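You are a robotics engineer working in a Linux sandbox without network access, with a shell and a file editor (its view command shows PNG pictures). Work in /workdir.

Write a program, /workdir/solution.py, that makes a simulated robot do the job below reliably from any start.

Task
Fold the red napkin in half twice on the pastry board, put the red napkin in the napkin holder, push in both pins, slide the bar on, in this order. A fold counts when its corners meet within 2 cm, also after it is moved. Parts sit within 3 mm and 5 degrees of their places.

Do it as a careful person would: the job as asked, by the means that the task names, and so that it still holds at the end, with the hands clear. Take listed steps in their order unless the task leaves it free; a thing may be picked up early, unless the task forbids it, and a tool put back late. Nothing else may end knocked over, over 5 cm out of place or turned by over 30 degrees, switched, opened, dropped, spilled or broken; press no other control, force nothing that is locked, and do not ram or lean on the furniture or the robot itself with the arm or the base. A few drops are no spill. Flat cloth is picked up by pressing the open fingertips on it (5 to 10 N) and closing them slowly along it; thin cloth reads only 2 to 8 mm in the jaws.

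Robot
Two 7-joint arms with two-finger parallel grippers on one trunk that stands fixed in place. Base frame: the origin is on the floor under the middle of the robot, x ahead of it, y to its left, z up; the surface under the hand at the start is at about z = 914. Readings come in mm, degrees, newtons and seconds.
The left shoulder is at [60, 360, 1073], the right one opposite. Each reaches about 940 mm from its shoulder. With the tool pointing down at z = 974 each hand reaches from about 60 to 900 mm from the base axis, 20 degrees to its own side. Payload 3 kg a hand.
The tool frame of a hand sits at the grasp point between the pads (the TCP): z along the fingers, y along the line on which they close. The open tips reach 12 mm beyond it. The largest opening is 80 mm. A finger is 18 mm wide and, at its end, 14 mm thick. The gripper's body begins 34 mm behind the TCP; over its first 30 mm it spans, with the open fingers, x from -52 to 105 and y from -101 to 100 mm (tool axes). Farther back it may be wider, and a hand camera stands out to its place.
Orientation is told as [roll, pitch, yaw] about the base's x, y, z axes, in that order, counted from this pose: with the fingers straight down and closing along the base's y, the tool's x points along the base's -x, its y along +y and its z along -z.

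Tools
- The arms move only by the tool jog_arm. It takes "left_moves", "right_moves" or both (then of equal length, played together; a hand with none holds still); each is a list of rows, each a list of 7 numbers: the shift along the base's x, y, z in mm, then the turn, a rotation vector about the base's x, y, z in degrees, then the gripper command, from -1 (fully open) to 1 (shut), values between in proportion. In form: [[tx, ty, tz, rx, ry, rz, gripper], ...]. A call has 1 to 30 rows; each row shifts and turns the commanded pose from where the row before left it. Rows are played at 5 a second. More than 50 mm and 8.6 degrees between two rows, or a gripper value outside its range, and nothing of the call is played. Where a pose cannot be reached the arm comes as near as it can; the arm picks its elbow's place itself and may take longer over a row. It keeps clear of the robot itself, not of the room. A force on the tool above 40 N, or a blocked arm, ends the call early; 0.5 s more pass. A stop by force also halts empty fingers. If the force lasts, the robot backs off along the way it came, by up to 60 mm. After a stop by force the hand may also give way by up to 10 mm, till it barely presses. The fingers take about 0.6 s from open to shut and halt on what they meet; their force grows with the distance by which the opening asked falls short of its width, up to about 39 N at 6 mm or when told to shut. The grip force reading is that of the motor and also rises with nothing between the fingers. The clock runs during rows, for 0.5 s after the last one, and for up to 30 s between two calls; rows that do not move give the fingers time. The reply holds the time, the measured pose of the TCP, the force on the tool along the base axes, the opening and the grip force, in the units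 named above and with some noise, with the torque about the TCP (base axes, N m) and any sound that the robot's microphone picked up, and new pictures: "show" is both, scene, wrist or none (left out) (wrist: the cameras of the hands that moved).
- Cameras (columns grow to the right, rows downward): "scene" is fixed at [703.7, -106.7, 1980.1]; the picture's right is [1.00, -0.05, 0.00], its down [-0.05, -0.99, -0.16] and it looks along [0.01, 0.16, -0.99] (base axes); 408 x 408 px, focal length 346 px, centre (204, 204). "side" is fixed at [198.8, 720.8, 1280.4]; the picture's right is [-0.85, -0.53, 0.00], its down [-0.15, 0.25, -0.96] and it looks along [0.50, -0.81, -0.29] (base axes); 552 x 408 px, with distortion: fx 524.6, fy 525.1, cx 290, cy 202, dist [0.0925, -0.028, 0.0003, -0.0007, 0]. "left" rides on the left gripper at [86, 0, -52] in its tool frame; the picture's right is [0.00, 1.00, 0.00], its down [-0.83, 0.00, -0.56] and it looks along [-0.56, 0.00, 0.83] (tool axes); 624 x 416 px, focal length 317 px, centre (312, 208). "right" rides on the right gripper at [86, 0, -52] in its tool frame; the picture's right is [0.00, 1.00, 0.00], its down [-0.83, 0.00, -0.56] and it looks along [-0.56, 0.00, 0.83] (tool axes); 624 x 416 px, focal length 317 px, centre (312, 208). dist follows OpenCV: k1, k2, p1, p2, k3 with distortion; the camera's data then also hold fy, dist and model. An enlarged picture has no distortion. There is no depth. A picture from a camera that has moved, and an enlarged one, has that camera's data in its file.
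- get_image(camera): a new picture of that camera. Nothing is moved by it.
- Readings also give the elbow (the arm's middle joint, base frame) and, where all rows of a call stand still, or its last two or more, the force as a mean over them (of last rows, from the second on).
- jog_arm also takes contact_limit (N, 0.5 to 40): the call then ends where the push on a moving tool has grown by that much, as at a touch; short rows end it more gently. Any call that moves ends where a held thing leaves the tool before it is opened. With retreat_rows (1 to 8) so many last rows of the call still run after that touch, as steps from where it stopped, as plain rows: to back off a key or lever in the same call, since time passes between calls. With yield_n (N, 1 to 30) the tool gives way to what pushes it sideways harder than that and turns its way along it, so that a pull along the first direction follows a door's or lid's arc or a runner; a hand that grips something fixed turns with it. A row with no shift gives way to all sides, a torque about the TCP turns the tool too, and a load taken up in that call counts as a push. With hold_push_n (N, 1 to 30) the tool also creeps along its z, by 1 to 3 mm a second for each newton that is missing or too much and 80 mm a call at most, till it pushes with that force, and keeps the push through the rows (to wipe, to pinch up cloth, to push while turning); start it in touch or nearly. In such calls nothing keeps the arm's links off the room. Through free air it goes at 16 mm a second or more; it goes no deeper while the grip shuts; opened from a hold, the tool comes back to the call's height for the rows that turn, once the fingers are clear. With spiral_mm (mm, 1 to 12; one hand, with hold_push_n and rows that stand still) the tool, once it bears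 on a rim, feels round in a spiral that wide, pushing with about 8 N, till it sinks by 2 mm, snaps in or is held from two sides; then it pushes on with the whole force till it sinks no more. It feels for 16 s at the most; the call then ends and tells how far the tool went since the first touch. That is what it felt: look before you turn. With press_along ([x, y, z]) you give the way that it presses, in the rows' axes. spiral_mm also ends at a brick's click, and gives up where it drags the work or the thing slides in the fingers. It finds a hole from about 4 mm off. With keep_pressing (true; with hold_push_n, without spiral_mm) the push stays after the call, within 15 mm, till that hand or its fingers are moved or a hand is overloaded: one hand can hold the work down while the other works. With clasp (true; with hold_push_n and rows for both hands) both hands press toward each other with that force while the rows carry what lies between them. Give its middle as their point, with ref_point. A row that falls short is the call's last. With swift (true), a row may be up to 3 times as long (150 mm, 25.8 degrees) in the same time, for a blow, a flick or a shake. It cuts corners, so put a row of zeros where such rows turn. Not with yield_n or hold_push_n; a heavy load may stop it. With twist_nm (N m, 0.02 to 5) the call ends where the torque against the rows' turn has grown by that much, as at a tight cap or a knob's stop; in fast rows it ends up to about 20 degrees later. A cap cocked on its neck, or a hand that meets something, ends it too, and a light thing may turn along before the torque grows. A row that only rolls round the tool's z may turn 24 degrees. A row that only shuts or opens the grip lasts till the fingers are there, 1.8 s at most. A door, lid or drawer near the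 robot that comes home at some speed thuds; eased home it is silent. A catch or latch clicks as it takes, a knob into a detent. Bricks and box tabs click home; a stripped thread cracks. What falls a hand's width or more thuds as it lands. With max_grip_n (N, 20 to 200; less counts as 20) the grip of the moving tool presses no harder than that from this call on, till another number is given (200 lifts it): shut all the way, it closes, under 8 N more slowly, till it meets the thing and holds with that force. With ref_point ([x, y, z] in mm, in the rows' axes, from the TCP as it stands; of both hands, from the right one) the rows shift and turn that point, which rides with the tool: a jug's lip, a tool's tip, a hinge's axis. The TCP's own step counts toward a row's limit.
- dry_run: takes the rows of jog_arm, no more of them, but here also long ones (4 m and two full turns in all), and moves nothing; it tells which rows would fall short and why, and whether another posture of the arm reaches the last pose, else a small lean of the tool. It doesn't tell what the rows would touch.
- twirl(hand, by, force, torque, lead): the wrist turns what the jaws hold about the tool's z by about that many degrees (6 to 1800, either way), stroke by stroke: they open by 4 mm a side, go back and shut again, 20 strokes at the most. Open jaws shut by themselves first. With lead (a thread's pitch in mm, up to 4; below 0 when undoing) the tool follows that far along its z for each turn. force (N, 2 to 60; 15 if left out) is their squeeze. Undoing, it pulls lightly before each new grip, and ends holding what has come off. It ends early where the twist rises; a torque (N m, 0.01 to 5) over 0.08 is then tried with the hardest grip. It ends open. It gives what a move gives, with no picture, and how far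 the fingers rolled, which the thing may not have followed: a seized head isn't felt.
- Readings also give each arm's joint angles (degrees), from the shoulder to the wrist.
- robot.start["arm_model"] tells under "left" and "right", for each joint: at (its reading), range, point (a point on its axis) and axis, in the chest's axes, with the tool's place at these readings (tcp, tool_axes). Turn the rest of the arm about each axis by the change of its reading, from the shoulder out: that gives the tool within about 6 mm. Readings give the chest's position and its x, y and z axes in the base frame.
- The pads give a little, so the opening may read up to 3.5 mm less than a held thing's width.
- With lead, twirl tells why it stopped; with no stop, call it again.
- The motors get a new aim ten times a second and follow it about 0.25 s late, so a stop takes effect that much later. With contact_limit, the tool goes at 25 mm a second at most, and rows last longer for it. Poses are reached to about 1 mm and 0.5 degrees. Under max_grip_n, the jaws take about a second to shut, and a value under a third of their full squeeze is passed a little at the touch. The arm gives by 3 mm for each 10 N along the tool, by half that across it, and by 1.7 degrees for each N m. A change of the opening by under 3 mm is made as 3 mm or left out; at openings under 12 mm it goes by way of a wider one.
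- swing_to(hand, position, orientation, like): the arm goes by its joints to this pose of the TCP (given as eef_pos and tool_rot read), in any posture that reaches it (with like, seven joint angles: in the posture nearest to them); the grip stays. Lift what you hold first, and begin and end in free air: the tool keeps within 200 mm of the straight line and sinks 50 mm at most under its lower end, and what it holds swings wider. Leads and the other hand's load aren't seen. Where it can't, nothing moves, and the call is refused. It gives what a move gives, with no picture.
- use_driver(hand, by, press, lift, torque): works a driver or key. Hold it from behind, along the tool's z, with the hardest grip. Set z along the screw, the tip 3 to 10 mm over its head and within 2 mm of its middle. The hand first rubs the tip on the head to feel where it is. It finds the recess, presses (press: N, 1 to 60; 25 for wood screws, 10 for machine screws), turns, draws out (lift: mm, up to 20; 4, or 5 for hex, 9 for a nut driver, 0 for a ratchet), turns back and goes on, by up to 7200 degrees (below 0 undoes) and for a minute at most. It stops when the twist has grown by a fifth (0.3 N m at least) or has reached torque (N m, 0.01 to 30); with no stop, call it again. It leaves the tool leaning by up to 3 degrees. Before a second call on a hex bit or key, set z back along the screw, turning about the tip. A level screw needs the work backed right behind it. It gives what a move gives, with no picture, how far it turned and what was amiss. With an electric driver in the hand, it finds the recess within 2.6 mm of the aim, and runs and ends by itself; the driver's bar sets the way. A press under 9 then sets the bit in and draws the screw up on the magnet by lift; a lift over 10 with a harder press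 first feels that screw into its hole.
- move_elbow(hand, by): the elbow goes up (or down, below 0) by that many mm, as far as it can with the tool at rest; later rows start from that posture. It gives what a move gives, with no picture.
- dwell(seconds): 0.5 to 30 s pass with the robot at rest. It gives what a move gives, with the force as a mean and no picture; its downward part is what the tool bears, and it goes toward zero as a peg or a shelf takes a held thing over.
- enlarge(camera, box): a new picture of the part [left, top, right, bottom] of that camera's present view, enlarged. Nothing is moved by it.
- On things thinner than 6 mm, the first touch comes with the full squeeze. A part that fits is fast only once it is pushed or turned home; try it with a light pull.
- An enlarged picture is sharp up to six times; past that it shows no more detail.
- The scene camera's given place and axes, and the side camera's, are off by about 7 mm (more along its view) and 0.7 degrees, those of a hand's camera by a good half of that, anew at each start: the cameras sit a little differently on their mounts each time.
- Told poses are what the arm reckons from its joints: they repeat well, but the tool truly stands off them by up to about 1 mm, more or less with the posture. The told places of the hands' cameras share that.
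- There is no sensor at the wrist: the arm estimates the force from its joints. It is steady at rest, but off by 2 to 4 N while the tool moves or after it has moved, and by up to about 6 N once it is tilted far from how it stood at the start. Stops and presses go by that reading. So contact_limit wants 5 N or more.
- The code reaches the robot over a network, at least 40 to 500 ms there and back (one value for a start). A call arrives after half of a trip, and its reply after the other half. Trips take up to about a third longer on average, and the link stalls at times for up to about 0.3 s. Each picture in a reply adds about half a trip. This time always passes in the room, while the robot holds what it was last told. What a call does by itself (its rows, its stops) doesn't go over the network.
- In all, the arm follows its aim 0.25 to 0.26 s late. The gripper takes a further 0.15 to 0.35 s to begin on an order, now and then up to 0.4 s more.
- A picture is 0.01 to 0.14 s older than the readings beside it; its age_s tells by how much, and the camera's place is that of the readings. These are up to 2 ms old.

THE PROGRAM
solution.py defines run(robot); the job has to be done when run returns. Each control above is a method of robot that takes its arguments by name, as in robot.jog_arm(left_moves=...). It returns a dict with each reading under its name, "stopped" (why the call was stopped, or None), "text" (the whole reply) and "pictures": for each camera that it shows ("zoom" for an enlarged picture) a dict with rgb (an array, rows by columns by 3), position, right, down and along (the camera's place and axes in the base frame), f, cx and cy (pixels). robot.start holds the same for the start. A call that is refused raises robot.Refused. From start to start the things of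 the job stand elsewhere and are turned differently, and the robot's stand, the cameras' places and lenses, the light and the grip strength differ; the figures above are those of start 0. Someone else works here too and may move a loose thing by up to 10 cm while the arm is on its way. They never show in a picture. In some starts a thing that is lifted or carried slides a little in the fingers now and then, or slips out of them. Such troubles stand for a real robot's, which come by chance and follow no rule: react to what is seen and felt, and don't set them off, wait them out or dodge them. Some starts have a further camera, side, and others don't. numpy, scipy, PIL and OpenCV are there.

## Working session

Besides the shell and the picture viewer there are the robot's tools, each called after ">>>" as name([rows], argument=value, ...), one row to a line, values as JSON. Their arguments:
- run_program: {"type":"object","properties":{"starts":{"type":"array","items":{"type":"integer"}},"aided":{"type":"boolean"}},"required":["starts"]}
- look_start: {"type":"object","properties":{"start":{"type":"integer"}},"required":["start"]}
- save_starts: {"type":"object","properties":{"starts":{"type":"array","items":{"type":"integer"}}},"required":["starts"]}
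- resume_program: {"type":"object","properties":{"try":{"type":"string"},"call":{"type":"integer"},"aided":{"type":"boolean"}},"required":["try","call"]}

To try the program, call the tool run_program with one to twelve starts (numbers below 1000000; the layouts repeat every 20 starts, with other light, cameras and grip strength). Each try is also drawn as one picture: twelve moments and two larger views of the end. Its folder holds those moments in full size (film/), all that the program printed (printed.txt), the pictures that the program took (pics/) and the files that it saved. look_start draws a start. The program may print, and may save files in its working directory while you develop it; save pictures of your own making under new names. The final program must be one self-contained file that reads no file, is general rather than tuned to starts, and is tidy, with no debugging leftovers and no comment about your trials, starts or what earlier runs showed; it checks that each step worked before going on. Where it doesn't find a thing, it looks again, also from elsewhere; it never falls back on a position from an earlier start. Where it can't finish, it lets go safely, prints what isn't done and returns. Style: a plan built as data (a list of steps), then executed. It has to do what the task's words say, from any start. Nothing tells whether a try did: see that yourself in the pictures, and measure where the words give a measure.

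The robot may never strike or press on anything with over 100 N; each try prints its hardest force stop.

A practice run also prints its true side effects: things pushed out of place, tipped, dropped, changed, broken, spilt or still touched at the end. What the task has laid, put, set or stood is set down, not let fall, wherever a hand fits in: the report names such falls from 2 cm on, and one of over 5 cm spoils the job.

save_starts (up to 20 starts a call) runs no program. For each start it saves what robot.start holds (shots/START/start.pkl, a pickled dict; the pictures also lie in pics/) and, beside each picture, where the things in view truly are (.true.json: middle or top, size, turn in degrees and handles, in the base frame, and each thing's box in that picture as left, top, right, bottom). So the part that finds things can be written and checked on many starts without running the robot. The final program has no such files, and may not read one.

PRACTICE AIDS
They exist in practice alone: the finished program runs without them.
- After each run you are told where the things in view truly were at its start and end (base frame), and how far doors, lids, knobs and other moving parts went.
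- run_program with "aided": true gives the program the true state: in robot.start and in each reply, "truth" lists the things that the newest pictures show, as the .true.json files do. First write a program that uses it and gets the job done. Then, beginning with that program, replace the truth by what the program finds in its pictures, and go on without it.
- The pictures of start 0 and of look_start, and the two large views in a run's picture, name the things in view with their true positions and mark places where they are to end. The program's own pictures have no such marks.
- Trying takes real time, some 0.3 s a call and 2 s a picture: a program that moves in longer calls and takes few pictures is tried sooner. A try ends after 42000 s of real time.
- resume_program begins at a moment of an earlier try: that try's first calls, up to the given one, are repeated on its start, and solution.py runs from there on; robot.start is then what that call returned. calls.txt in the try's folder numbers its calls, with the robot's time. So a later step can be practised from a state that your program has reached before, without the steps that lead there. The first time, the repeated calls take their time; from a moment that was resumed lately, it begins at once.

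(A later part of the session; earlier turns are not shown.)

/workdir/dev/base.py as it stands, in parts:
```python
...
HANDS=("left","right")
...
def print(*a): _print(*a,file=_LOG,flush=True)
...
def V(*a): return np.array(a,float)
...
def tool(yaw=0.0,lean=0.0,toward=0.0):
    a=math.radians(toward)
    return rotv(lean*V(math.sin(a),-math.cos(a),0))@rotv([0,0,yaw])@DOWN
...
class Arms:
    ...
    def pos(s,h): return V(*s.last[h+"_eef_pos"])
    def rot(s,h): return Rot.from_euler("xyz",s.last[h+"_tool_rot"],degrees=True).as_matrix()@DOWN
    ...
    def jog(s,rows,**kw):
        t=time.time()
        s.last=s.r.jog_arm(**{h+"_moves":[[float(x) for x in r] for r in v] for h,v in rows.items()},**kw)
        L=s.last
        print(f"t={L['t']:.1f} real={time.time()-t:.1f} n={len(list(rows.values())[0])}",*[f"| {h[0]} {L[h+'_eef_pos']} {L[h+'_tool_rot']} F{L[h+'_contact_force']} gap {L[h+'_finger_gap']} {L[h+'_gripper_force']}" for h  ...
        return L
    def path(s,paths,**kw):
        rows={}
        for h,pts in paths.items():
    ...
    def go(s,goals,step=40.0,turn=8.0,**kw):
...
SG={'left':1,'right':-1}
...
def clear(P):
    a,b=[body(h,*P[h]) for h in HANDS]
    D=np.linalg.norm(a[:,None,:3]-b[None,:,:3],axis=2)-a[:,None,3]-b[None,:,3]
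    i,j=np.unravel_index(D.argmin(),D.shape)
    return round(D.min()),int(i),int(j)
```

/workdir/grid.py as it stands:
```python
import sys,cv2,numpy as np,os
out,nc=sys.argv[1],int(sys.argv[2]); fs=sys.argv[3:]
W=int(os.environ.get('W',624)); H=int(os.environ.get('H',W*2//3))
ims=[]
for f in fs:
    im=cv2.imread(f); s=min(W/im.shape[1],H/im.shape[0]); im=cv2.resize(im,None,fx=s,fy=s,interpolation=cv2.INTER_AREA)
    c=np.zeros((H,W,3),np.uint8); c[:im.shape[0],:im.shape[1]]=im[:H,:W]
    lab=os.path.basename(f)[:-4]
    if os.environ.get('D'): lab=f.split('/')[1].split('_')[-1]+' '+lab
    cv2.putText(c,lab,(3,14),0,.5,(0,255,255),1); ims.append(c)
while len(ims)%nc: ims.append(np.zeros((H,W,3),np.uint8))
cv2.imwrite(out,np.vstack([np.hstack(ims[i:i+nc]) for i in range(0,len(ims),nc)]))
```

View /workdir/start0/pics/000_scene.png

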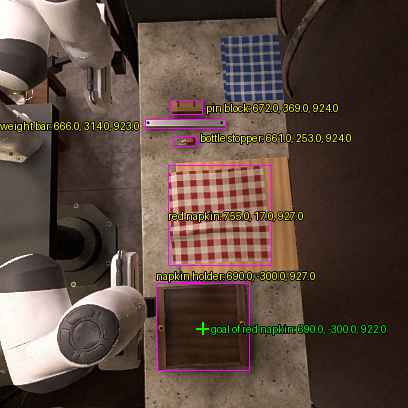

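```bash
cd /workdir && ls runs/007_start17 runs/006_start0 && cat runs/007_start17/log.txt | cut -c1-260 && cat runs/007_start17/calls.txt | tail -30 | cut -c1-200; D=1 W=500 python3 grid.py v/g.png 3 runs/006_start{0,1,4}/{d,e,f}_side.png
```

```text
runs/006_start0:
a_side.pkl
a_side.png
b_left.pkl
b_left.png
c_side.pkl
c_side.png
calls.txt
d_left.pkl
d_left.png
d_side.pkl
d_side.png
e_left.pkl
e_left.png
e_side.pkl
e_side.png
f_left.pkl
f_left.png
f_side.pkl
f_side.png
film
film.png
g_side.pkl
g_side.png
h_left.pkl
h_left.png
h_right.pkl
h_right.png
h_side.pkl
h_side.png
log.txt
pics
printed.txt
solution.py

runs/007_start17:
a_side.pkl
a_side.png
b_left.pkl
b_left.png
c_side.pkl
c_side.png
calls.txt
d_left.pkl
d_left.png
d_right.pkl
d_right.png
e_side.pkl
e_side.png
f_side.pkl
f_side.png
film
film.png
g_left.pkl
g_left.png
g_right.pkl
g_right.png
h_right.pkl
h_right.png
i_right.pkl
i_right.png
j_left.pkl
j_left.png
j_right.pkl
j_right.png
j_side.pkl
j_side.png
k_side.pkl
k_side.png
l_right.pkl
l_right.png
l_side.pkl
l_side.png
log.txt
pics
printed.txt
solution.py
start 17 1798709880.2485268
t=2.9 real=10.9 n=10 | l [798.1, 161.2, 997.2] [0.1, 0.2, 0.0] F[0.9, 0.2, -0.3] gap 14.0 0.1 | r [800.2, -74.7, 996.7] [-0.1, 0.0, -0.1] F[0.5, -0.8, -1.2] gap 14.1 0.1 
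t=4.1 real=6.0 n=3 | l [797.7, 161.5, 944.8] [-0.2, -0.3, 0.0] F[2.6, -0.3, 0.4] gap 14.0 0.1 | r [800.8, -75.7, 945.3] [-0.1, -0.1, -0.1] F[0.0, 0.9, 1.3] gap 14.1 0.1 
t=5.8 real=19.8 n=5 | l [797.8, 161.3, 940.0] [-0.2, -0.4, 0.0] F[0.4, -0.3, 4.4] gap 14.0 0.1 | r [800.1, -75.1, 939.5] [-0.2, -0.1, 0.0] F[0.2, 0.5, 3.6] gap 14.1 0.1 
t=7.3 real=26.2 n=4 | l [800.6, 132.1, 940.2] [-0.1, -0.4, 0.0] F[0.4, 1.1, 3.3] gap 14.1 0.6 | r [796.4, -104.7, 939.4] [-0.1, -0.1, -0.1] F[0.0, 0.4, 2.9] gap 14.1 0.1 
t=8.3 real=9.9 n=2 | l [799.8, 131.0, 997.1] [-0.3, -0.3, -0.1] F[1.0, 1.9, -1.8] gap 14.0 0.0 | r [796.5, -105.0, 996.9] [-0.1, 0.0, -0.1] F[0.6, -0.9, 0.9] gap 14.1 0.0 
goal [608.56064192  16.32919266 926.        ]
  NAP a_side [[616.0, 175.0, 927.0], [608.0, -121.0, 927.0], [904.0, -131.0, 927.0], [910.0, 165.0, 927.0]] 931.0 1.0
[{'name': 'pastry board', 'top': [742.0, 14.0, 926.0], 'size': [350.0, 350.0], 'yaw': -91.0}, {'name': 'pastry board', 'centre': [742.0, 14.0, 920.0], 'size': [350.0, 350.0, 12.0], 'yaw': -91.0, 'tilt': 0, 'foot_top_z': [914.0, 926.0]}]
t=11.1 real=6.0 n=9 | l [685.3, 163.9, 1007.5] [0.2, 0.1, -69.8] F[-0.2, -0.8, 0.0] gap 44.0 0.1 | r [678.3, -112.8, 1007.4] [0.2, 0.0, 70.4] F[0.8, 0.2, 1.4] gap 44.2 0.0 
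t=13.6 real=5.8 n=9 | l [626.4, 164.7, 976.9] [1.1, -0.1, -136.3] F[0.4, 1.6, -0.4] gap 44.0 0.1 | r [618.2, -110.5, 976.6] [-1.2, 0.1, 133.9] F[0.9, -0.5, 1.0] gap 44.2 0.1 
t=15.1 real=6.8 n=2 | l [625.5, 165.2, 942.7] [1.2, 0.3, -136.0] F[2.4, 1.1, 1.1] gap 44.0 0.1 | r [618.3, -111.4, 942.8] [-1.2, 0.1, 133.8] F[0.5, -1.3, 0.5] gap 44.2 0.1 
t=16.7 real=13.1 n=5 | l [625.3, 164.9, 939.1] [1.2, 0.3, -135.9] F[0.0, 0.8, 7.9] gap 44.2 1.1 | r [618.5, -111.1, 938.7] [-1.2, 0.1, 133.7] F[-1.0, -2.1, 6.7] gap 44.2 0.4 
t=18.0 real=14.6 n=3 | l [626.8, 159.1, 939.1] [1.2, 0.4, -136.1] F[2.1, 4.3, 6.5] gap 44.1 0.4 | r [618.7, -106.4, 938.9] [-1.2, 0.2, 133.8] F[1.7, -5.2, 6.8] gap 44.2 0.2 
t=20.1 real=22.5 n=2 | l [626.4, 156.0, 939.6] [1.4, 0.0, -135.8] F[0.5, -1.4, 5.7] gap 1.7 39.0 | r [618.8, -102.8, 939.1] [-1.6, -0.1, 134.0] F[2.3, 0.9, 7.5] gap 2.0 38.6 
t=21.1 real=15.8 n=2 | l [624.9, 156.1, 950.8] [1.2, -0.2, -135.8] F[0.4, -3.7, -1.1] gap 1.7 38.7 | r [617.7, -102.8, 949.9] [-1.3, -0.2, 134.1] F[1.2, 1.4, 0.3] gap 2.0 38.7 
t=22.0 real=16.8 n=1 | l [625.2, 156.3, 951.1] [1.2, -0.2, -135.8] F[0.1, -2.7, 0.0] gap 1.7 39.3 | r [617.6, -102.6, 949.9] [-1.3, -0.3, 134.1] F[1.1, 1.5, 0.4] gap 2.0 39.0 
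t=24.9 real=57.3 n=11 | l [476.6, 148.7, 995.1] [1.3, -0.2, -135.8] F[0.6, -3.1, -0.4] gap 1.7 39.2 | r [472.0, -110.8, 994.9] [-1.3, -0.3, 134.1] F[1.0, 3.1, -0.6] gap 2.0 39.0 
far goal [734.9980205   14.12222001 926.        ] 129.50715231214065
  NAP c_side [[476.0, 149.0, 982.0], [473.0, -112.0, 982.0], [730.0, -131.0, 927.0], [731.0, 165.0, 927.0]] 995.0 0.92
t=29.4 real=65.8 n=18 | l [672.3, 147.8, 1006.3] [0.2, 0.3, -61.9] F[1.0, -2.7, 0.0] gap 1.7 39.2 | r [671.2, -113.7, 1007.6] [0.1, -0.4, 61.1] F[-0.5, 1.4, 0.9] gap 2.0 39.1 
t=31.7 real=28.2 n=6 | l [710.7, 147.1, 946.5] [-0.2, 0.0, -45.4] F[0.0, -2.3, 1.3] gap 1.7 38.9 | r [708.7, -111.9, 945.4] [-0.1, 0.3, 44.4] F[-1.0, 1.5, 1.5] gap 2.0 39.0 
  NAP e_side [[712.0, 147.0, 933.0], [707.0, -112.0, 933.0], [730.0, -131.0, 927.0], [740.0, 164.0, 927.0]] 945.0 0.46
t=33.2 real=19.0 n=1 | l [710.6, 147.6, 946.2] [-0.2, 0.0, -45.4] F[0.5, 0.4, 0.4] gap 35.7 0.0 | r [708.9, -113.0, 945.4] [0.0, 0.3, 44.0] F[-0.6, -1.0, 1.2] gap 35.8 0.0 
t=35.9 real=24.0 n=9 | l [739.4, 174.4, 1016.3] [0.3, -0.3, -45.4] F[0.8, 0.8, -0.8] gap 35.7 0.2 | r [735.5, -140.0, 1017.1] [-0.2, -0.1, 44.5] F[0.0, -1.4, 0.4] gap 35.8 0.0 
  NAP f_side [[746.0, 153.0, 936.0], [731.0, -121.0, 942.0], [730.0, -132.0, 927.0], [739.0, 162.0, 927.0]] 943.0 0.52
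RES1 [ 7. -9.  9.] [ 1. 11. 15.]
t=39.3 real=10.4 n=12 | l [743.0, 157.8, 1010.4] [-0.2, 0.1, -140.1] F[2.7, -0.6, 0.1] gap 35.7 0.0 | r [574.8, 32.3, 1009.4] [0.2, -10.2, 39.9] F[-0.4, -2.4, 1.6] gap 35.8 0.0 
t=42.2 real=8.8 n=11 | l [726.3, 142.1, 978.5] [2.4, -0.2, 132.9] F[1.7, 0.2, 0.4] gap 55.7 0.1 
t=43.6 real=3.8 n=2 | l [726.5, 142.0, 945.6] [2.6, 0.2, 133.6] F[1.8, -0.2, -0.7] gap 55.7 0.0 
t=45.5 real=7.2 n=6 | l [726.5, 142.1, 940.0] [2.1, 0.2, 133.7] F[-0.2, 0.6, 6.9] gap 55.6 0.0 
t=51.3 real=64.5 n=2 | l [726.5, 141.3, 939.9] [2.5, 0.4, 133.4] F[-0.6, -0.4, 4.0] gap 4.1 4.2 
t=53.2 real=26.8 n=6 | l [725.6, 135.0, 958.8] [17.7, 4.2, 179.1] F[-0.1, 2.1, -1.0] gap 2.2 39.2 
t=54.0 real=10.0 n=1 | l [725.6, 134.9, 958.7] [17.7, 4.2, 179.0] F[-0.2, 2.1, -0.9] gap 2.2 38.8 
RES2 2.2 [-1.  2.  2.] [-7. -1. -6.]
t=55.6 real=17.5 n=4 | r [596.4, 102.1, 990.1] [-1.6, -16.9, 38.5] F[0.1, -2.3, 0.2] gap 45.9 0.0 
t=56.7 real=12.1 n=3 | r [595.8, 103.2, 990.1] [-1.6, -17.0, 38.5] F[-0.1, -2.4, 0.3] gap 45.9 0.0 
t=58.6 real=21.5 n=6 | r [596.7, 103.0, 972.5] [-1.6, -17.0, 38.5] F[0.0, -2.9, 0.5] gap 45.9 0.1 
t=60.0 real=15.0 n=2 | r [596.7, 103.0, 972.5] [-1.6, -17.0, 38.5] F[0.0, -2.8, 0.5] gap 0.0 29.9 
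t=60.9 real=11.4 n=5 | r [597.9, 107.3, 971.1] [-1.6, -17.0, 38.5] F[0.7, -2.7, 1.0] gap 0.0 30.7 
clear [41, 40, 40, 39, 39, 38, 38, 37, 36, 36, 35, 35, 34, 33, 33, 33, 32, 32, 32, 32, 32, 32] [594, 599, 604, 610, 617, 623, 629, 635, 641, 647, 652, 657, 662, 666, 671, 675, 679, 683, 688, 693, 698, 703]
t=66.4 real=64.1 n=18 | l [725.0, -61.4, 1008.5] [9.1, 1.2, -156.8] F[-0.2, -1.5, 0.7] gap 2.2 39.2 | r [594.5, -61.9, 1016.8] [-0.4, -21.2, 38.4] F[-0.8, -2.3, 1.1] gap 0.0 30.1 
  NAP j_side [[725.0, -60.0, 1011.0], [742.0, -112.0, 942.0], [729.0, -124.0, 927.0], [720.0, -64.0, 1002.0]] 1015.0 0.26
t=69.4 real=27.0 n=6 | l [730.3, -93.1, 953.4] [6.7, 0.7, -152.4] F[1.1, 1.2, -1.6] gap 2.2 39.3 | r [598.1, -91.4, 956.7] [-0.3, -22.1, 38.3] F[-0.9, -2.9, -0.1] gap 0.0 29.7 
  NAP k_side [[729.0, -93.0, 956.0], [743.0, -109.0, 946.0], [729.0, -125.0, 927.0], [724.0, -97.0, 947.0]] 970.0 0.26
t=75.3 real=57.7 n=1 | l [730.1, -93.5, 953.5] [6.8, 0.7, -152.4] F[0.9, 0.9, -0.8] gap 36.3 0.1 | r [598.4, -91.4, 956.8] [-0.3, -22.1, 38.3] F[-0.4, -2.7, -0.2] gap 36.0 0.0 
t=76.4 real=11.0 n=7 | l [729.3, -98.2, 951.1] [6.7, 0.7, -151.9] F[0.9, 0.1, 0.5] gap 36.3 0.0 | r [598.4, -99.8, 956.8] [-0.1, -21.7, 38.2] F[-0.7, -2.8, 1.1] gap 36.0 0.1 
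  NAP l_side [[729.0, -107.0, 967.0], [745.0, -115.0, 940.0], [729.0, -124.0, 927.0], [721.0, -91.0, 951.0]] 967.0 0.27
RES3 [[-2.0, 2.0, 21.0], [14.0, -6.0, -6.0], [-2.0, -15.0, -19.0], [-10.0, 18.0, 5.0]]
1798710667.2154312
22 31.9 s enlarge
23 33.2 s jog_arm
24 35.9 s jog_arm
25 36.0 s enlarge
26 39.3 s jog_arm
27 42.2 s jog_arm
28 42.3 s get_image
29 43.6 s jog_arm
30 45.5 s jog_arm
31 51.3 s jog_arm
32 53.2 s jog_arm
33 54.0 s jog_arm
34 54.2 s get_image
35 55.6 s jog_arm
36 55.7 s get_image
37 56.7 s jog_arm
38 58.6 s jog_arm
39 60.0 s jog_arm
40 60.9 s jog_arm
41 61.0 s get_image
42 66.4 s jog_arm
43 66.5 s get_image
44 66.8 s get_image
45 67.0 s enlarge
46 69.4 s jog_arm
47 69.6 s enlarge
48 75.3 s jog_arm
49 76.4 s jog_arm
50 76.5 s get_image
51 76.8 s enlarge
```

View /workdir/v/g.png

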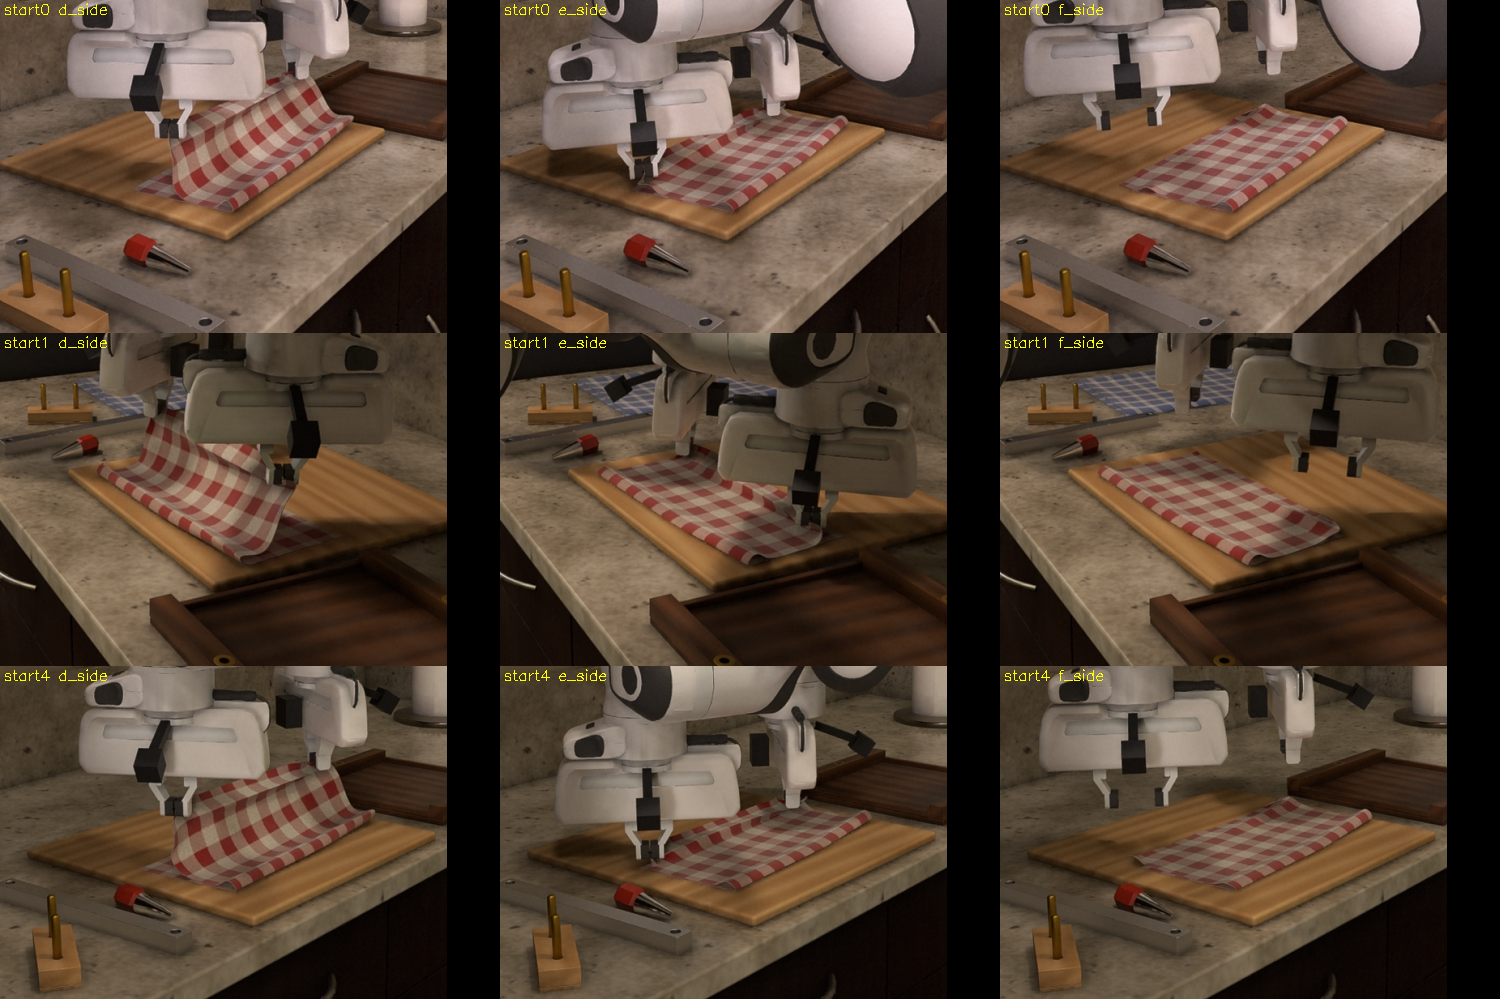

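```bash
cd /workdir && D=1 W=520 python3 grid.py v/g.png 3 runs/006_start{0,1,4}/f_left.png runs/007_start{17,10,19}/g_left.png runs/007_start17/{f_side,h_right,l_side}.png
```

```text
(no output)
```

View /workdir/v/g.png

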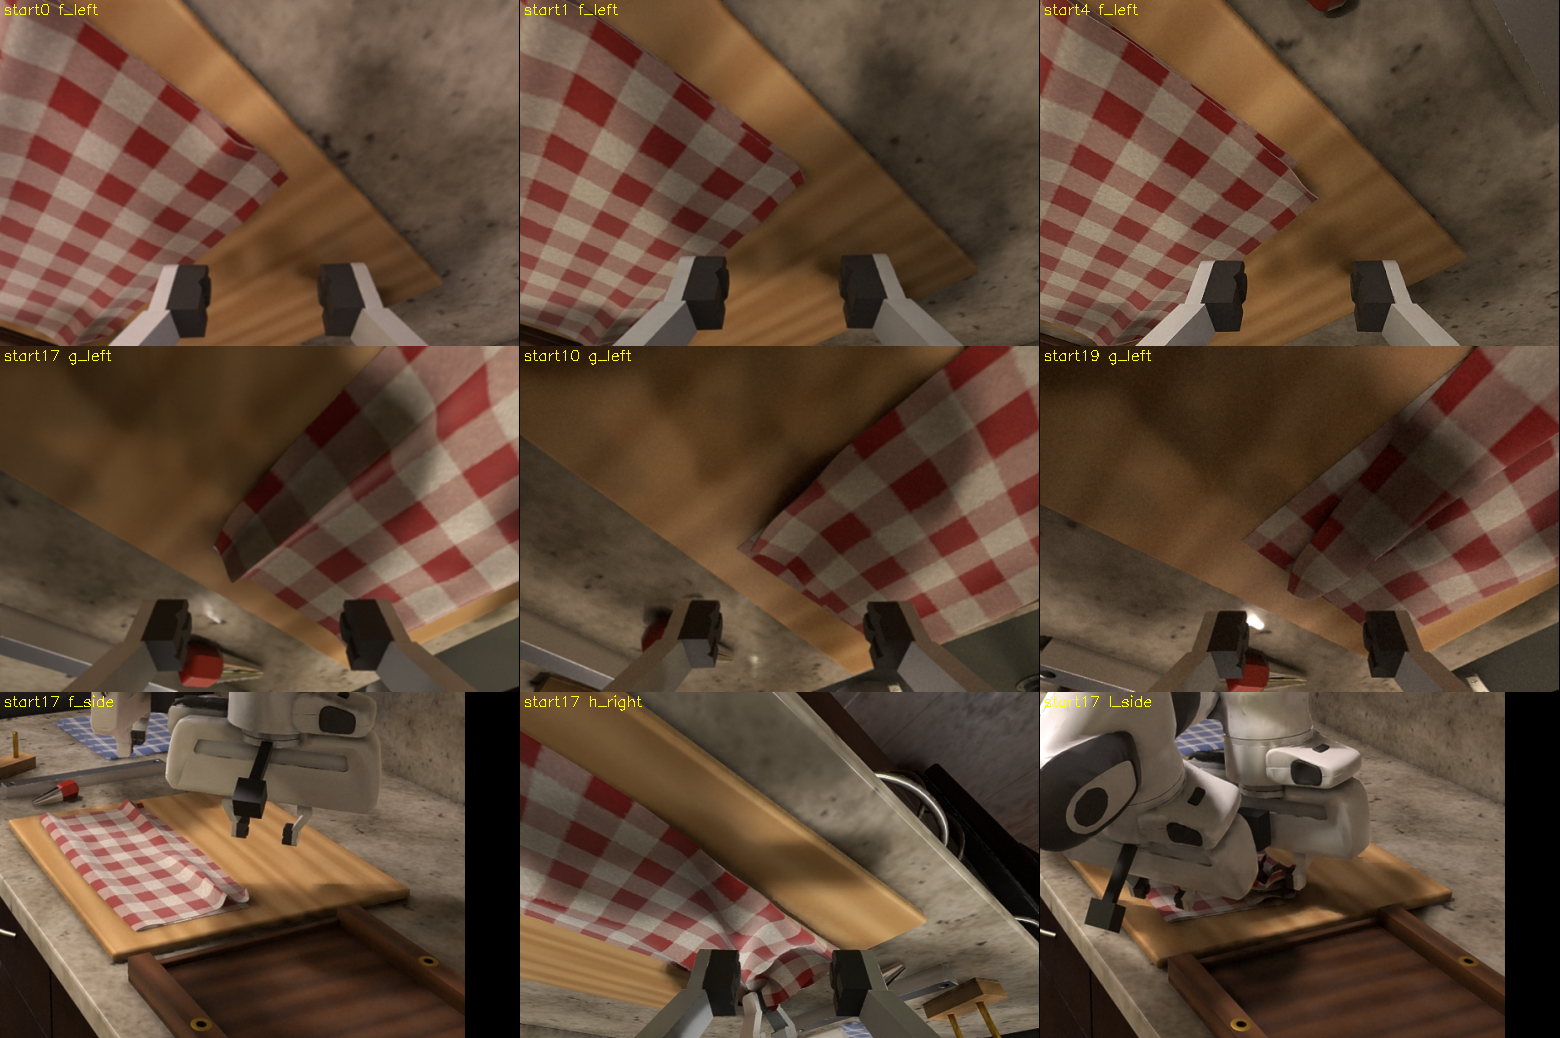

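```bash
cd /workdir && python3 - <<'E'
s=open('dev/base.py').read()
s=s.replace("""L['stopped'] or '')
        return L""","""L['stopped'] or '')
        for ln in L['text'].splitlines():
            if not ln.startswith(('t:','left_','right_','chest')): print('   >>',ln[:300])
        return L""")
open('dev/base.py','w').write(s)
E
cat > dev/e7.py <<'E'
def dry(A,paths):
    rows={}
    for h,pts in paths.items():
        p,R=A.pos(h),A.rot(h); rows[h+'_moves']=[]
        for q,Q in pts:
            rows[h+'_moves'].append([float(x) for x in [*(q-p),*Rot.from_matrix(Q@R.T).as_rotvec(degrees=True),0]]); p,R=q,Q
    t=time.time(); L=A.r.dry_run(**rows); print('   %.1f'%(time.time()-t),L['text'].replace('\n',' | ')[:700])
def run(robot):
    A=Arms(robot)
    A.go({h:(V(640,170*SG[h],1010),tool(-90*SG[h])) for h in HANDS})
    sp=[300,240,200,180,170,160,150,140,130,120,110,100,90,80]
    print(sp)
    for name,x,Rl,Rr in [('par0',620,tool(-90),tool(90)),('par10',620,tool(-90,10,-90),tool(90,10,90)),('par20',620,tool(-90,20,-90),tool(90,20,90)),
        ('diag-diag',620,tool(-135),tool(135)),('par22-diag',620,tool(-90,22,-90),tool(135)),('diag15',620,tool(-135,20,-135),tool(135,20,135)),
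        ('end45',740,tool(-45,20,-45),tool(45,20,45)),('end45b',740,tool(-45,25,-90),tool(45,25,90)),('end65',740,tool(-65,20,-65),tool(65,20,65)),
        ('pick115',620,tool(-115,20,-115),tool(115,20,115)),('yaw0',620,tool(0,35,-90),tool(0,35,90))]:
        print(name,[clear({'left':(V(x,s/2,945),Rl),'right':(V(x,-s/2,945),Rr)})[0] for s in sp])
        dry(A,{'left':[(V(x,s/2,945),Rl) for s in sp],'right':[(V(x,-s/2,945),Rr) for s in sp]})
E
cat dev/base.py dev/e7.py > solution.py
```

```text
(no output)
```

>>> run_program(starts=[17], aided=true)

```text
start 17: the program ran to its end; ended at 5 s after 12 calls; force stops 0; side effects: none; picture: runs/008_start17/film.png
truly, at the start (base frame, mm): red napkin middle [758.0, 42.0, 927.0], its own corners [[606.0, 182.0, 927.0], [612.0, -99.0, 927.0], [908.0, -103.0, 927.0], [904.0, 191.0, 927.0]], 98% lying open; pastry board top [742.0, 14.0, 926.0], turned -91.0 degrees; napkin holder top [690.0, -300.0, 922.0], turned 0.0 degrees; weight bar middle [728.0, 302.0, 923.0], turned 1.0 degrees; brass pin middle [608.0, 382.0, 946.0], turned -66.0 degrees; brass pin middle [654.0, 402.0, 946.0], turned -66.0 degrees; bottle stopper middle [661.0, 253.0, 924.0], turned -174.0 degrees; pin block middle [631.0, 392.0, 924.0], turned 24.0 degrees; napkin holder middle [690.0, -300.0, 927.0], turned 0.0 degrees; pastry board middle [742.0, 14.0, 920.0], turned -91.0 degrees
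truly, at the end (base frame, mm): red napkin middle [758.0, 42.0, 927.0], its own corners [[606.0, 182.0, 927.0], [612.0, -99.0, 927.0], [908.0, -103.0, 927.0], [904.0, 191.0, 927.0]], 98% lying open; pastry board top [742.0, 14.0, 926.0], turned -91.0 degrees; napkin holder top [690.0, -300.0, 922.0], turned 0.0 degrees; weight bar middle [728.0, 302.0, 923.0], turned 1.0 degrees; brass pin middle [608.0, 382.0, 946.0], turned -66.0 degrees; brass pin middle [654.0, 402.0, 946.0], turned -66.0 degrees; bottle stopper middle [661.0, 253.0, 924.0], turned -174.0 degrees; napkin holder middle [690.0, -300.0, 927.0], turned 0.0 degrees; pastry board middle [742.0, 14.0, 920.0], turned -91.0 degrees; pin block middle [631.0, 392.0, 924.0], turned 24.0 degrees; towel drawer middle [737.0, 172.0, 787.0], slid to 0.0 (shut 0.0, open 380.0); cutlery drawer middle [736.0, -255.0, 786.0], slid to 0.0 (shut 0.0, open 380.0); wrap drawer middle [740.0, 527.0, 789.0], slid to 0.0 (shut 0.0, open 380.0)
truly, parts that move: towel drawer slides from 0 (shut) to 380 (open) mm: 0 at the start, 0 to 0 on the way, 0 at the end; cutlery drawer slides from 0 (shut) to 380 (open) mm: 0 at the start, 0 to 0 on the way, 0 at the end; wrap drawer slides from 0 (shut) to 380 (open) mm: 0 at the start, 0 to 0 on the way, 0 at the end
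```

```bash
cd /workdir && cat $(ls -d runs/* | tail -1)/log.txt
```

```text
t=3.0 real=8.5 n=12 | l [640.0, 169.8, 1010.7] [0.2, 0.2, -89.9] F[0.6, -0.6, -0.2] gap 79.9 0.1 | r [640.4, -169.4, 1009.8] [0.1, 0.1, 90.4] F[0.6, -1.2, -0.1] gap 79.9 0.1 
   >> left joints allow a turn about the tool's z of: [140.0, -190.0]
   >> right joints allow a turn about the tool's z of: [190.0, -140.0]
[300, 240, 200, 180, 170, 160, 150, 140, 130, 120, 110, 100, 90, 80]
par0 [204, 144, 104, 84, 74, 64, 54, 44, 34, 24, 14, 4, -6, -16]
   1.8 every row is in reach
par10 [249, 189, 149, 129, 119, 109, 99, 89, 79, 69, 59, 49, 39, 29]
   1.2 every row is in reach
par20 [274, 214, 174, 154, 144, 134, 124, 114, 104, 94, 84, 74, 64, 54]
   1.2 every row is in reach
diag-diag [137, 77, 37, 17, 7, -3, -13, -23, -33, -43, -53, -63, -55, -55]
   1.9 every row is in reach
par22-diag [215, 155, 115, 95, 85, 75, 65, 55, 45, 35, 25, 15, 5, -5]
   1.2 every row is in reach
diag15 [169, 109, 69, 49, 39, 29, 19, 9, -1, -11, -21, -31, -41, -46]
   1.4 every row is in reach
end45 [169, 109, 69, 49, 39, 29, 19, 9, -1, -11, -21, -31, -41, -46]
   1.0 every row is in reach
end45b [199, 139, 99, 79, 69, 59, 49, 39, 29, 19, 9, -1, -11, -21]
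   0.6 every row is in reach
end65 [222, 162, 122, 102, 92, 82, 72, 62, 52, 42, 32, 22, 12, 2]
   1.1 every row is in reach
pick115 [222, 162, 122, 102, 92, 82, 72, 62, 52, 42, 32, 22, 12, 2]
   0.7 every row is in reach
yaw0 [187, 127, 87, 67, 57, 47, 37, 27, 17, 7, -3, -13, -23, -33]
   0.5 every row is in reach
```

```bash
cd /workdir && sed -i "s/if not ln.startswith(('t:','left_','right_','chest'))/if not ln.startswith(('t:','left_','right_','chest','left joints allow','right joints allow'))/" dev/base.py
cat > dev/e7.py <<'E'
def run(robot):
    A=Arms(robot)
    for h in HANDS: A.gap[h]=40
    z=990
    def rep(): print('  clear',clear({h:(A.pos(h),A.rot(h)) for h in HANDS}),A.last['left_joint angles'],A.last['right_joint angles'])
    for name,x,Rl,Rr,s in [('par0',620,tool(-90),tool(90),110),('par10',620,tool(-90,10,-90),tool(90,10,90),80),
        ('par22-diag',620,tool(-90,22,-90),tool(135),105),('pick115',620,tool(-115,20,-115),tool(115,20,115),100),
        ('end65',740,tool(-65,20,-65),tool(65,20,65),100),('end45b',740,tool(-45,25,-90),tool(45,25,90),120)]:
        print(name)
        A.go({'left':(V(x,120,z),Rl),'right':(V(x,-120,z),Rr)})
        A.go({'left':(V(x,s/2,z),Rl),'right':(V(x,-s/2,z),Rr)},step=10); rep()
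    print('e6')
    A.go({'left':(V(725,200,z),tool(-180,18,-75)),'right':(V(596,-100,z),tool(38,22,38))})
    A.go({'left':(V(725,135,z),tool(-180,18,-75))})
    A.go({'right':(V(596,150,z),tool(38,22,38))},step=20); rep()
    print('mirror')
    A.go({'left':(V(600,200,z),tool(-20,22,-20)),'right':(V(700,-200,z),tool(100))})
    A.go({'right':(V(725,-100,z),tool(180,18,75))})
    A.go({'left':(V(596,150,z),tool(-20,22,-20))})
    A.go({'right':(V(725,150,z),tool(180,18,75))},step=20); rep()
E
cat dev/base.py dev/e7.py > solution.py
```

```text
(no output)
```

>>> run_program(starts=[17], aided=true)

```text
start 17: the program ran to its end; ended at 47 s after 19 calls; force stops 0; side effects: none; picture: runs/009_start17/film.png
truly, at the start (base frame, mm): red napkin middle [758.0, 42.0, 927.0], its own corners [[606.0, 182.0, 927.0], [612.0, -99.0, 927.0], [908.0, -103.0, 927.0], [904.0, 191.0, 927.0]], 98% lying open; pastry board top [742.0, 14.0, 926.0], turned -91.0 degrees; napkin holder top [690.0, -300.0, 922.0], turned 0.0 degrees; weight bar middle [728.0, 302.0, 923.0], turned 1.0 degrees; brass pin middle [608.0, 382.0, 946.0], turned -66.0 degrees; brass pin middle [654.0, 402.0, 946.0], turned -66.0 degrees; bottle stopper middle [661.0, 253.0, 924.0], turned -174.0 degrees; pin block middle [631.0, 392.0, 924.0], turned 24.0 degrees; napkin holder middle [690.0, -300.0, 927.0], turned 0.0 degrees; pastry board middle [742.0, 14.0, 920.0], turned -91.0 degrees
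truly, at the end (base frame, mm): red napkin middle [758.0, 42.0, 927.0], its own corners [[606.0, 182.0, 927.0], [612.0, -99.0, 927.0], [908.0, -103.0, 927.0], [904.0, 191.0, 927.0]], 98% lying open; pastry board top [742.0, 14.0, 926.0], turned -91.0 degrees; napkin holder top [690.0, -300.0, 922.0], turned 0.0 degrees; weight bar middle [728.0, 302.0, 923.0], turned 1.0 degrees; brass pin middle [608.0, 382.0, 946.0], turned -66.0 degrees; brass pin middle [654.0, 402.0, 946.0], turned -66.0 degrees; bottle stopper middle [661.0, 253.0, 924.0], turned -174.0 degrees; pastry board middle [742.0, 14.0, 920.0], turned -91.0 degrees; towel drawer middle [737.0, 172.0, 787.0], slid to 0.0 (shut 0.0, open 380.0); pin block middle [631.0, 392.0, 924.0], turned 24.0 degrees; wrap drawer middle [740.0, 527.0, 789.0], slid to 0.0 (shut 0.0, open 380.0); tea towel middle [960.0, 501.0, 917.0], its own corners [[793.0, 615.0, 915.0], [795.0, 611.0, 917.0], [802.0, 612.0, 918.0], [807.0, 612.0, 920.0]], 27% lying open
truly, parts that move: towel drawer slides from 0 (shut) to 380 (open) mm: 0 at the start, 0 to 0 on the way, 0 at the end; cutlery drawer slides from 0 (shut) to 380 (open) mm: 0 at the start, 0 to 0 on the way, 0 at the end; wrap drawer slides from 0 (shut) to 380 (open) mm: 0 at the start, 0 to 0 on the way, 0 at the end
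```

```bash
cd /workdir && cat $(ls -d runs/* | tail -1)/log.txt
```

```text
par0
t=3.2 real=6.5 n=12 | l [619.6, 119.5, 989.1] [0.0, 0.2, -89.8] F[1.6, -0.2, -0.8] gap 40.0 0.1 | r [619.7, -119.5, 990.2] [0.0, 0.1, 90.2] F[0.8, -2.0, -0.1] gap 40.0 0.1 
t=6.8 real=6.7 n=7 | l [620.3, 55.0, 989.8] [0.1, -0.3, -90.1] F[0.1, 0.0, -1.4] gap 40.0 0.1 | r [619.7, -55.5, 989.8] [0.0, 0.2, 90.0] F[1.3, -1.3, -0.9] gap 40.0 0.0 
  clear (15, 25, 25) [-25.9, 38.6, 65.3, 102.1, -38.5, 65.0, -38.1] [21.1, 20.0, 8.3, 104.0, -3.6, 56.4, -59.2]
par10
t=8.0 real=2.9 n=2 | l [619.9, 121.0, 990.5] [0.0, -9.8, -89.9] F[1.2, 1.2, -0.9] gap 40.0 0.0 | r [620.2, -119.7, 991.3] [0.0, -10.2, 89.9] F[-0.9, -0.7, 1.7] gap 40.0 0.1 
t=10.4 real=4.5 n=9 | l [621.0, 42.2, 990.2] [0.0, -10.6, -89.9] F[0.3, 9.2, -0.7] gap 40.0 0.0 | r [621.1, -43.3, 989.3] [0.0, -10.5, 89.8] F[0.4, -8.9, -0.1] gap 40.0 0.0 
  clear (37, 25, 25) [-30.7, 40.7, 68.4, 105.4, -34.7, 56.1, -40.5] [16.9, 19.1, 11.5, 107.2, 7.4, 49.4, -66.7]
par22-diag
t=12.3 real=3.5 n=6 | l [618.9, 116.6, 989.9] [0.1, -21.3, -90.3] F[-0.3, 0.8, 0.8] gap 40.0 0.0 | r [619.1, -116.2, 989.9] [0.1, 0.4, 135.5] F[-0.1, -0.4, 0.4] gap 40.0 0.1 
t=14.4 real=4.4 n=7 | l [619.8, 52.6, 990.1] [0.1, -22.3, -90.2] F[0.7, 0.8, -0.1] gap 40.0 0.0 | r [619.6, -52.4, 990.7] [0.0, 0.0, 134.7] F[0.2, -0.9, 0.9] gap 40.0 0.0 
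  clear (21, 15, 9) [-39.9, 44.7, 73.6, 111.7, -31.4, 46.3, -45.8] [15.4, 20.6, 14.9, 103.7, -6.2, 56.5, -102.0]
pick115
t=15.8 real=2.7 n=4 | l [620.8, 121.0, 989.4] [-0.3, -20.2, -115.0] F[1.0, 0.6, -0.9] gap 40.0 0.1 | r [619.9, -119.7, 990.1] [-0.2, -19.9, 115.2] F[-0.7, 0.0, 1.9] gap 40.0 0.0 
t=18.1 real=4.2 n=8 | l [619.8, 49.2, 990.5] [0.0, -19.8, -114.8] F[0.7, 1.6, -0.4] gap 40.0 0.1 | r [619.7, -50.4, 988.9] [0.4, -20.0, 114.8] F[-0.3, -1.1, 1.0] gap 40.0 0.1 
  clear (22, 8, 0) [-35.8, 50.9, 74.9, 102.7, -33.3, 61.7, -68.0] [8.5, 21.7, 17.6, 103.8, 16.3, 56.9, -99.0]
end65
t=20.2 real=4.6 n=7 | l [740.2, 119.5, 990.0] [-0.1, -19.8, -64.9] F[1.2, -0.2, -0.5] gap 40.0 0.1 | r [739.6, -119.2, 991.2] [-0.2, -20.1, 64.9] F[-1.0, -0.8, 0.9] gap 40.0 0.0 
t=22.4 real=5.6 n=7 | l [739.9, 50.3, 990.2] [-0.1, -20.1, -65.1] F[1.1, 0.6, -0.2] gap 40.0 0.1 | r [740.9, -50.3, 989.7] [-0.3, -20.1, 65.1] F[-1.4, -1.8, 0.7] gap 40.0 0.0 
  clear (23, 0, 8) [-21.2, 49.4, 57.9, 87.5, -34.7, 49.5, -25.3] [18.2, 32.6, 5.1, 88.9, 15.1, 44.5, -52.4]
end45b
t=23.9 real=3.2 n=4 | l [740.1, 120.0, 989.7] [-18.3, -17.4, -42.0] F[-0.7, 1.6, -0.8] gap 40.0 0.0 | r [740.2, -119.8, 989.6] [18.6, -17.5, 42.1] F[-1.2, -1.0, -0.1] gap 40.0 0.1 
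t=26.0 real=4.1 n=7 | l [740.2, 59.9, 989.7] [-18.1, -17.4, -42.1] F[-0.5, 0.4, -0.6] gap 40.0 0.0 | r [739.9, -60.7, 990.1] [18.0, -17.1, 42.5] F[0.1, -1.8, 1.3] gap 40.0 0.1 
  clear (19, 0, 8) [-22.3, 52.2, 58.7, 83.3, -23.4, 55.2, -13.4] [14.5, 35.4, 6.2, 83.0, 24.0, 55.8, -38.5]
e6
t=30.4 real=7.9 n=18 | l [725.2, 200.8, 989.6] [17.4, 4.9, -179.7] F[0.7, 0.7, 0.1] gap 40.0 0.1 | r [595.5, -100.5, 990.9] [0.1, -22.2, 38.0] F[-0.5, -2.9, -0.2] gap 40.0 0.0 
t=31.4 real=2.6 n=2 | l [726.0, 135.3, 990.2] [17.4, 4.3, -179.0] F[-1.5, 1.1, -0.5] gap 40.0 0.0 
t=34.7 real=7.1 n=13 | r [596.5, 149.0, 988.4] [0.0, -21.9, 37.9] F[-0.1, -3.0, -1.0] gap 40.0 0.0 
  clear (20, 31, 26) [-40.2, 61.4, 77.5, 93.2, -51.7, 61.9, -136.5] [44.3, 28.7, -0.7, 97.9, -3.6, 31.7, 8.6]
mirror
t=39.5 real=11.0 n=20 | l [599.4, 201.0, 989.5] [0.1, -21.7, -20.1] F[1.3, -1.9, -0.4] gap 40.0 0.1 | r [700.5, -200.1, 991.1] [-0.1, 0.1, 100.2] F[-0.4, -2.2, 1.2] gap 40.0 0.0 
t=42.4 real=5.9 n=11 | r [724.1, -99.4, 990.3] [-17.5, 4.5, 179.1] F[-2.4, -1.4, 1.0] gap 40.0 0.1 
t=43.5 real=2.5 n=2 | l [595.9, 149.0, 990.2] [0.0, -22.3, -20.1] F[1.1, -0.2, -0.6] gap 40.0 0.0 
t=47.2 real=7.4 n=13 | r [725.4, 150.3, 990.4] [-17.4, 4.4, 179.4] F[0.8, -0.4, 0.7] gap 40.0 0.0 
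  clear (48, 9, 31) [-50.2, 11.2, 70.1, 134.3, -26.7, 21.3, 20.6] [23.5, 60.0, 26.4, 45.2, -12.3, 63.9, -141.3]
```

```bash
cd /workdir && for d in runs/006_* runs/007_*; do echo $d; grep -E "NAP [cdef]_|far goal" $d/log.txt | sed 's/\.0//g'; done; python3 - <<'E'
import cv2,glob,numpy as np
for f in ['runs/006_start1/e_side.png','runs/006_start1/e_left.png','runs/007_start17/d_right.png']: print(cv2.imread(f).shape)
E
D=1 W=780 python3 grid.py v/g.png 2 runs/006_start1/{c,d,e,f}_side.png
```

```text
runs/006_start0
far goal [8040076152  13.91273797 926.        ] 129.5932868631705
  NAP c_side [[542, 141, 997], [542, -119, 982], [804, -132, 927], [795, 163, 927]] 997 0.92
  NAP d_side [[736, 148, 1008], [747, -112, 995], [815, -134, 927], [787, 160, 927]] 1008 0.46
  NAP e_side [[779, 148, 953], [791, -112, 936], [818, -135, 927], [788, 161, 927]] 953 0.49
  NAP f_side [[806, 160, 927], [810, -105, 940], [817, -134, 927], [787, 161, 927]] 941 0.53
runs/006_start1
far goal [8020685233 -32.26167978 926.        ] 129.85939511641044
  NAP c_side [[534, 84, 981], [547, -175, 982], [806, -180, 927], [789, 115, 927]] 994 0.93
  NAP d_side [[732, 96, 996], [747, -165, 994], [817, -182, 927], [780, 111, 927]] 1009 0.47
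  NAP e_side [[776, 96, 938], [791, -162, 937], [820, -183, 927], [781, 111, 927]] 949 0.49
  NAP f_side [[800, 108, 932], [812, -158, 939], [820, -183, 927], [780, 111, 927]] 939 0.53
runs/006_start17
far goal [749.99802015  13.86039404 926.        ] 129.4557936131095
  NAP c_side [[490, 148, 982], [488, -116, 982], [743, -134, 927], [745, 162, 927]] 994 0.92
  NAP d_side [[687, 144, 994], [682, -117, 994], [745, -134, 927], [746, 162, 927]] 1007 0.47
  NAP e_side [[732, 143, 937], [725, -117, 938], [742, -134, 927], [753, 162, 927]] 951 0.49
  NAP f_side [[765, 147, 936], [739, -119, 941], [742, -134, 927], [754, 161, 927]] 941 0.53
runs/006_start4
far goal [749.99406023  42.40663147 926.        ] 129.57419689120206
  NAP c_side [[493, 178, 982], [486, -82, 981], [747, -106, 927], [747, 190, 927]] 993 0.91
  NAP d_side [[687, 177, 994], [689, -86, 994], [760, -108, 927], [736, 187, 927]] 1007 0.46
  NAP e_side [[730, 174, 936], [734, -86, 937], [761, -108, 927], [739, 183, 927]] 948 0.48
  NAP f_side [[761, 177, 935], [753, -85, 940], [762, -110, 927], [738, 183, 927]] 942 0.53
runs/007_start10
far goal [734.9847781   17.17407229 926.        ] 130.50651324742378
  NAP c_side [[468, 138, 983], [480, -125, 982], [740, -127, 927], [717, 168, 927]] 995 0.91
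  NAP e_side [[691, 145, 934], [724, -114, 934], [752, -129, 927], [710, 166, 927]] 947 0.5
  NAP f_side [[712, 155, 936], [741, -127, 941], [752, -129, 927], [711, 166, 927]] 941 0.51
runs/007_start13
far goal [743274093  -214671912 926.        ] 130.36591770857905
  NAP c_side [[474, 94, 982], [489, -165, 982], [748, -166, 927], [728, 129, 927]] 994 0.92
  NAP e_side [[709, 108, 938], [728, -149, 933], [750, -166, 927], [730, 127, 927]] 949 0.42
  NAP f_side [[731, 150, 950], [727, -106, 933], [756, -136, 927], [758, 157, 927]] 950 0.41
runs/007_start17
far goal [734.9980205   14.12222001 926.        ] 129.50715231214065
  NAP c_side [[476, 149, 982], [473, -112, 982], [730, -131, 927], [731, 165, 927]] 995 0.92
  NAP e_side [[712, 147, 933], [707, -112, 933], [730, -131, 927], [740, 164, 927]] 945 0.46
  NAP f_side [[746, 153, 936], [731, -121, 942], [730, -132, 927], [739, 162, 927]] 943 0.52
runs/007_start19
far goal [7481218346  17.30201007 926.        ] 131.21151816818522
  NAP c_side [[483, 141, 982], [486, -118, 985], [745, -131, 927], [736, 165, 927]] 999 0.93
  NAP e_side [[715, 146, 934], [731, -111, 934], [744, -133, 927], [757, 153, 927]] 949 0.46
  NAP f_side [[728, 153, 942], [745, -124, 941], [742, -135, 927], [757, 153, 927]] 945 0.47
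(411, 552, 3)
(416, 624, 3)
(416, 624, 3)
```

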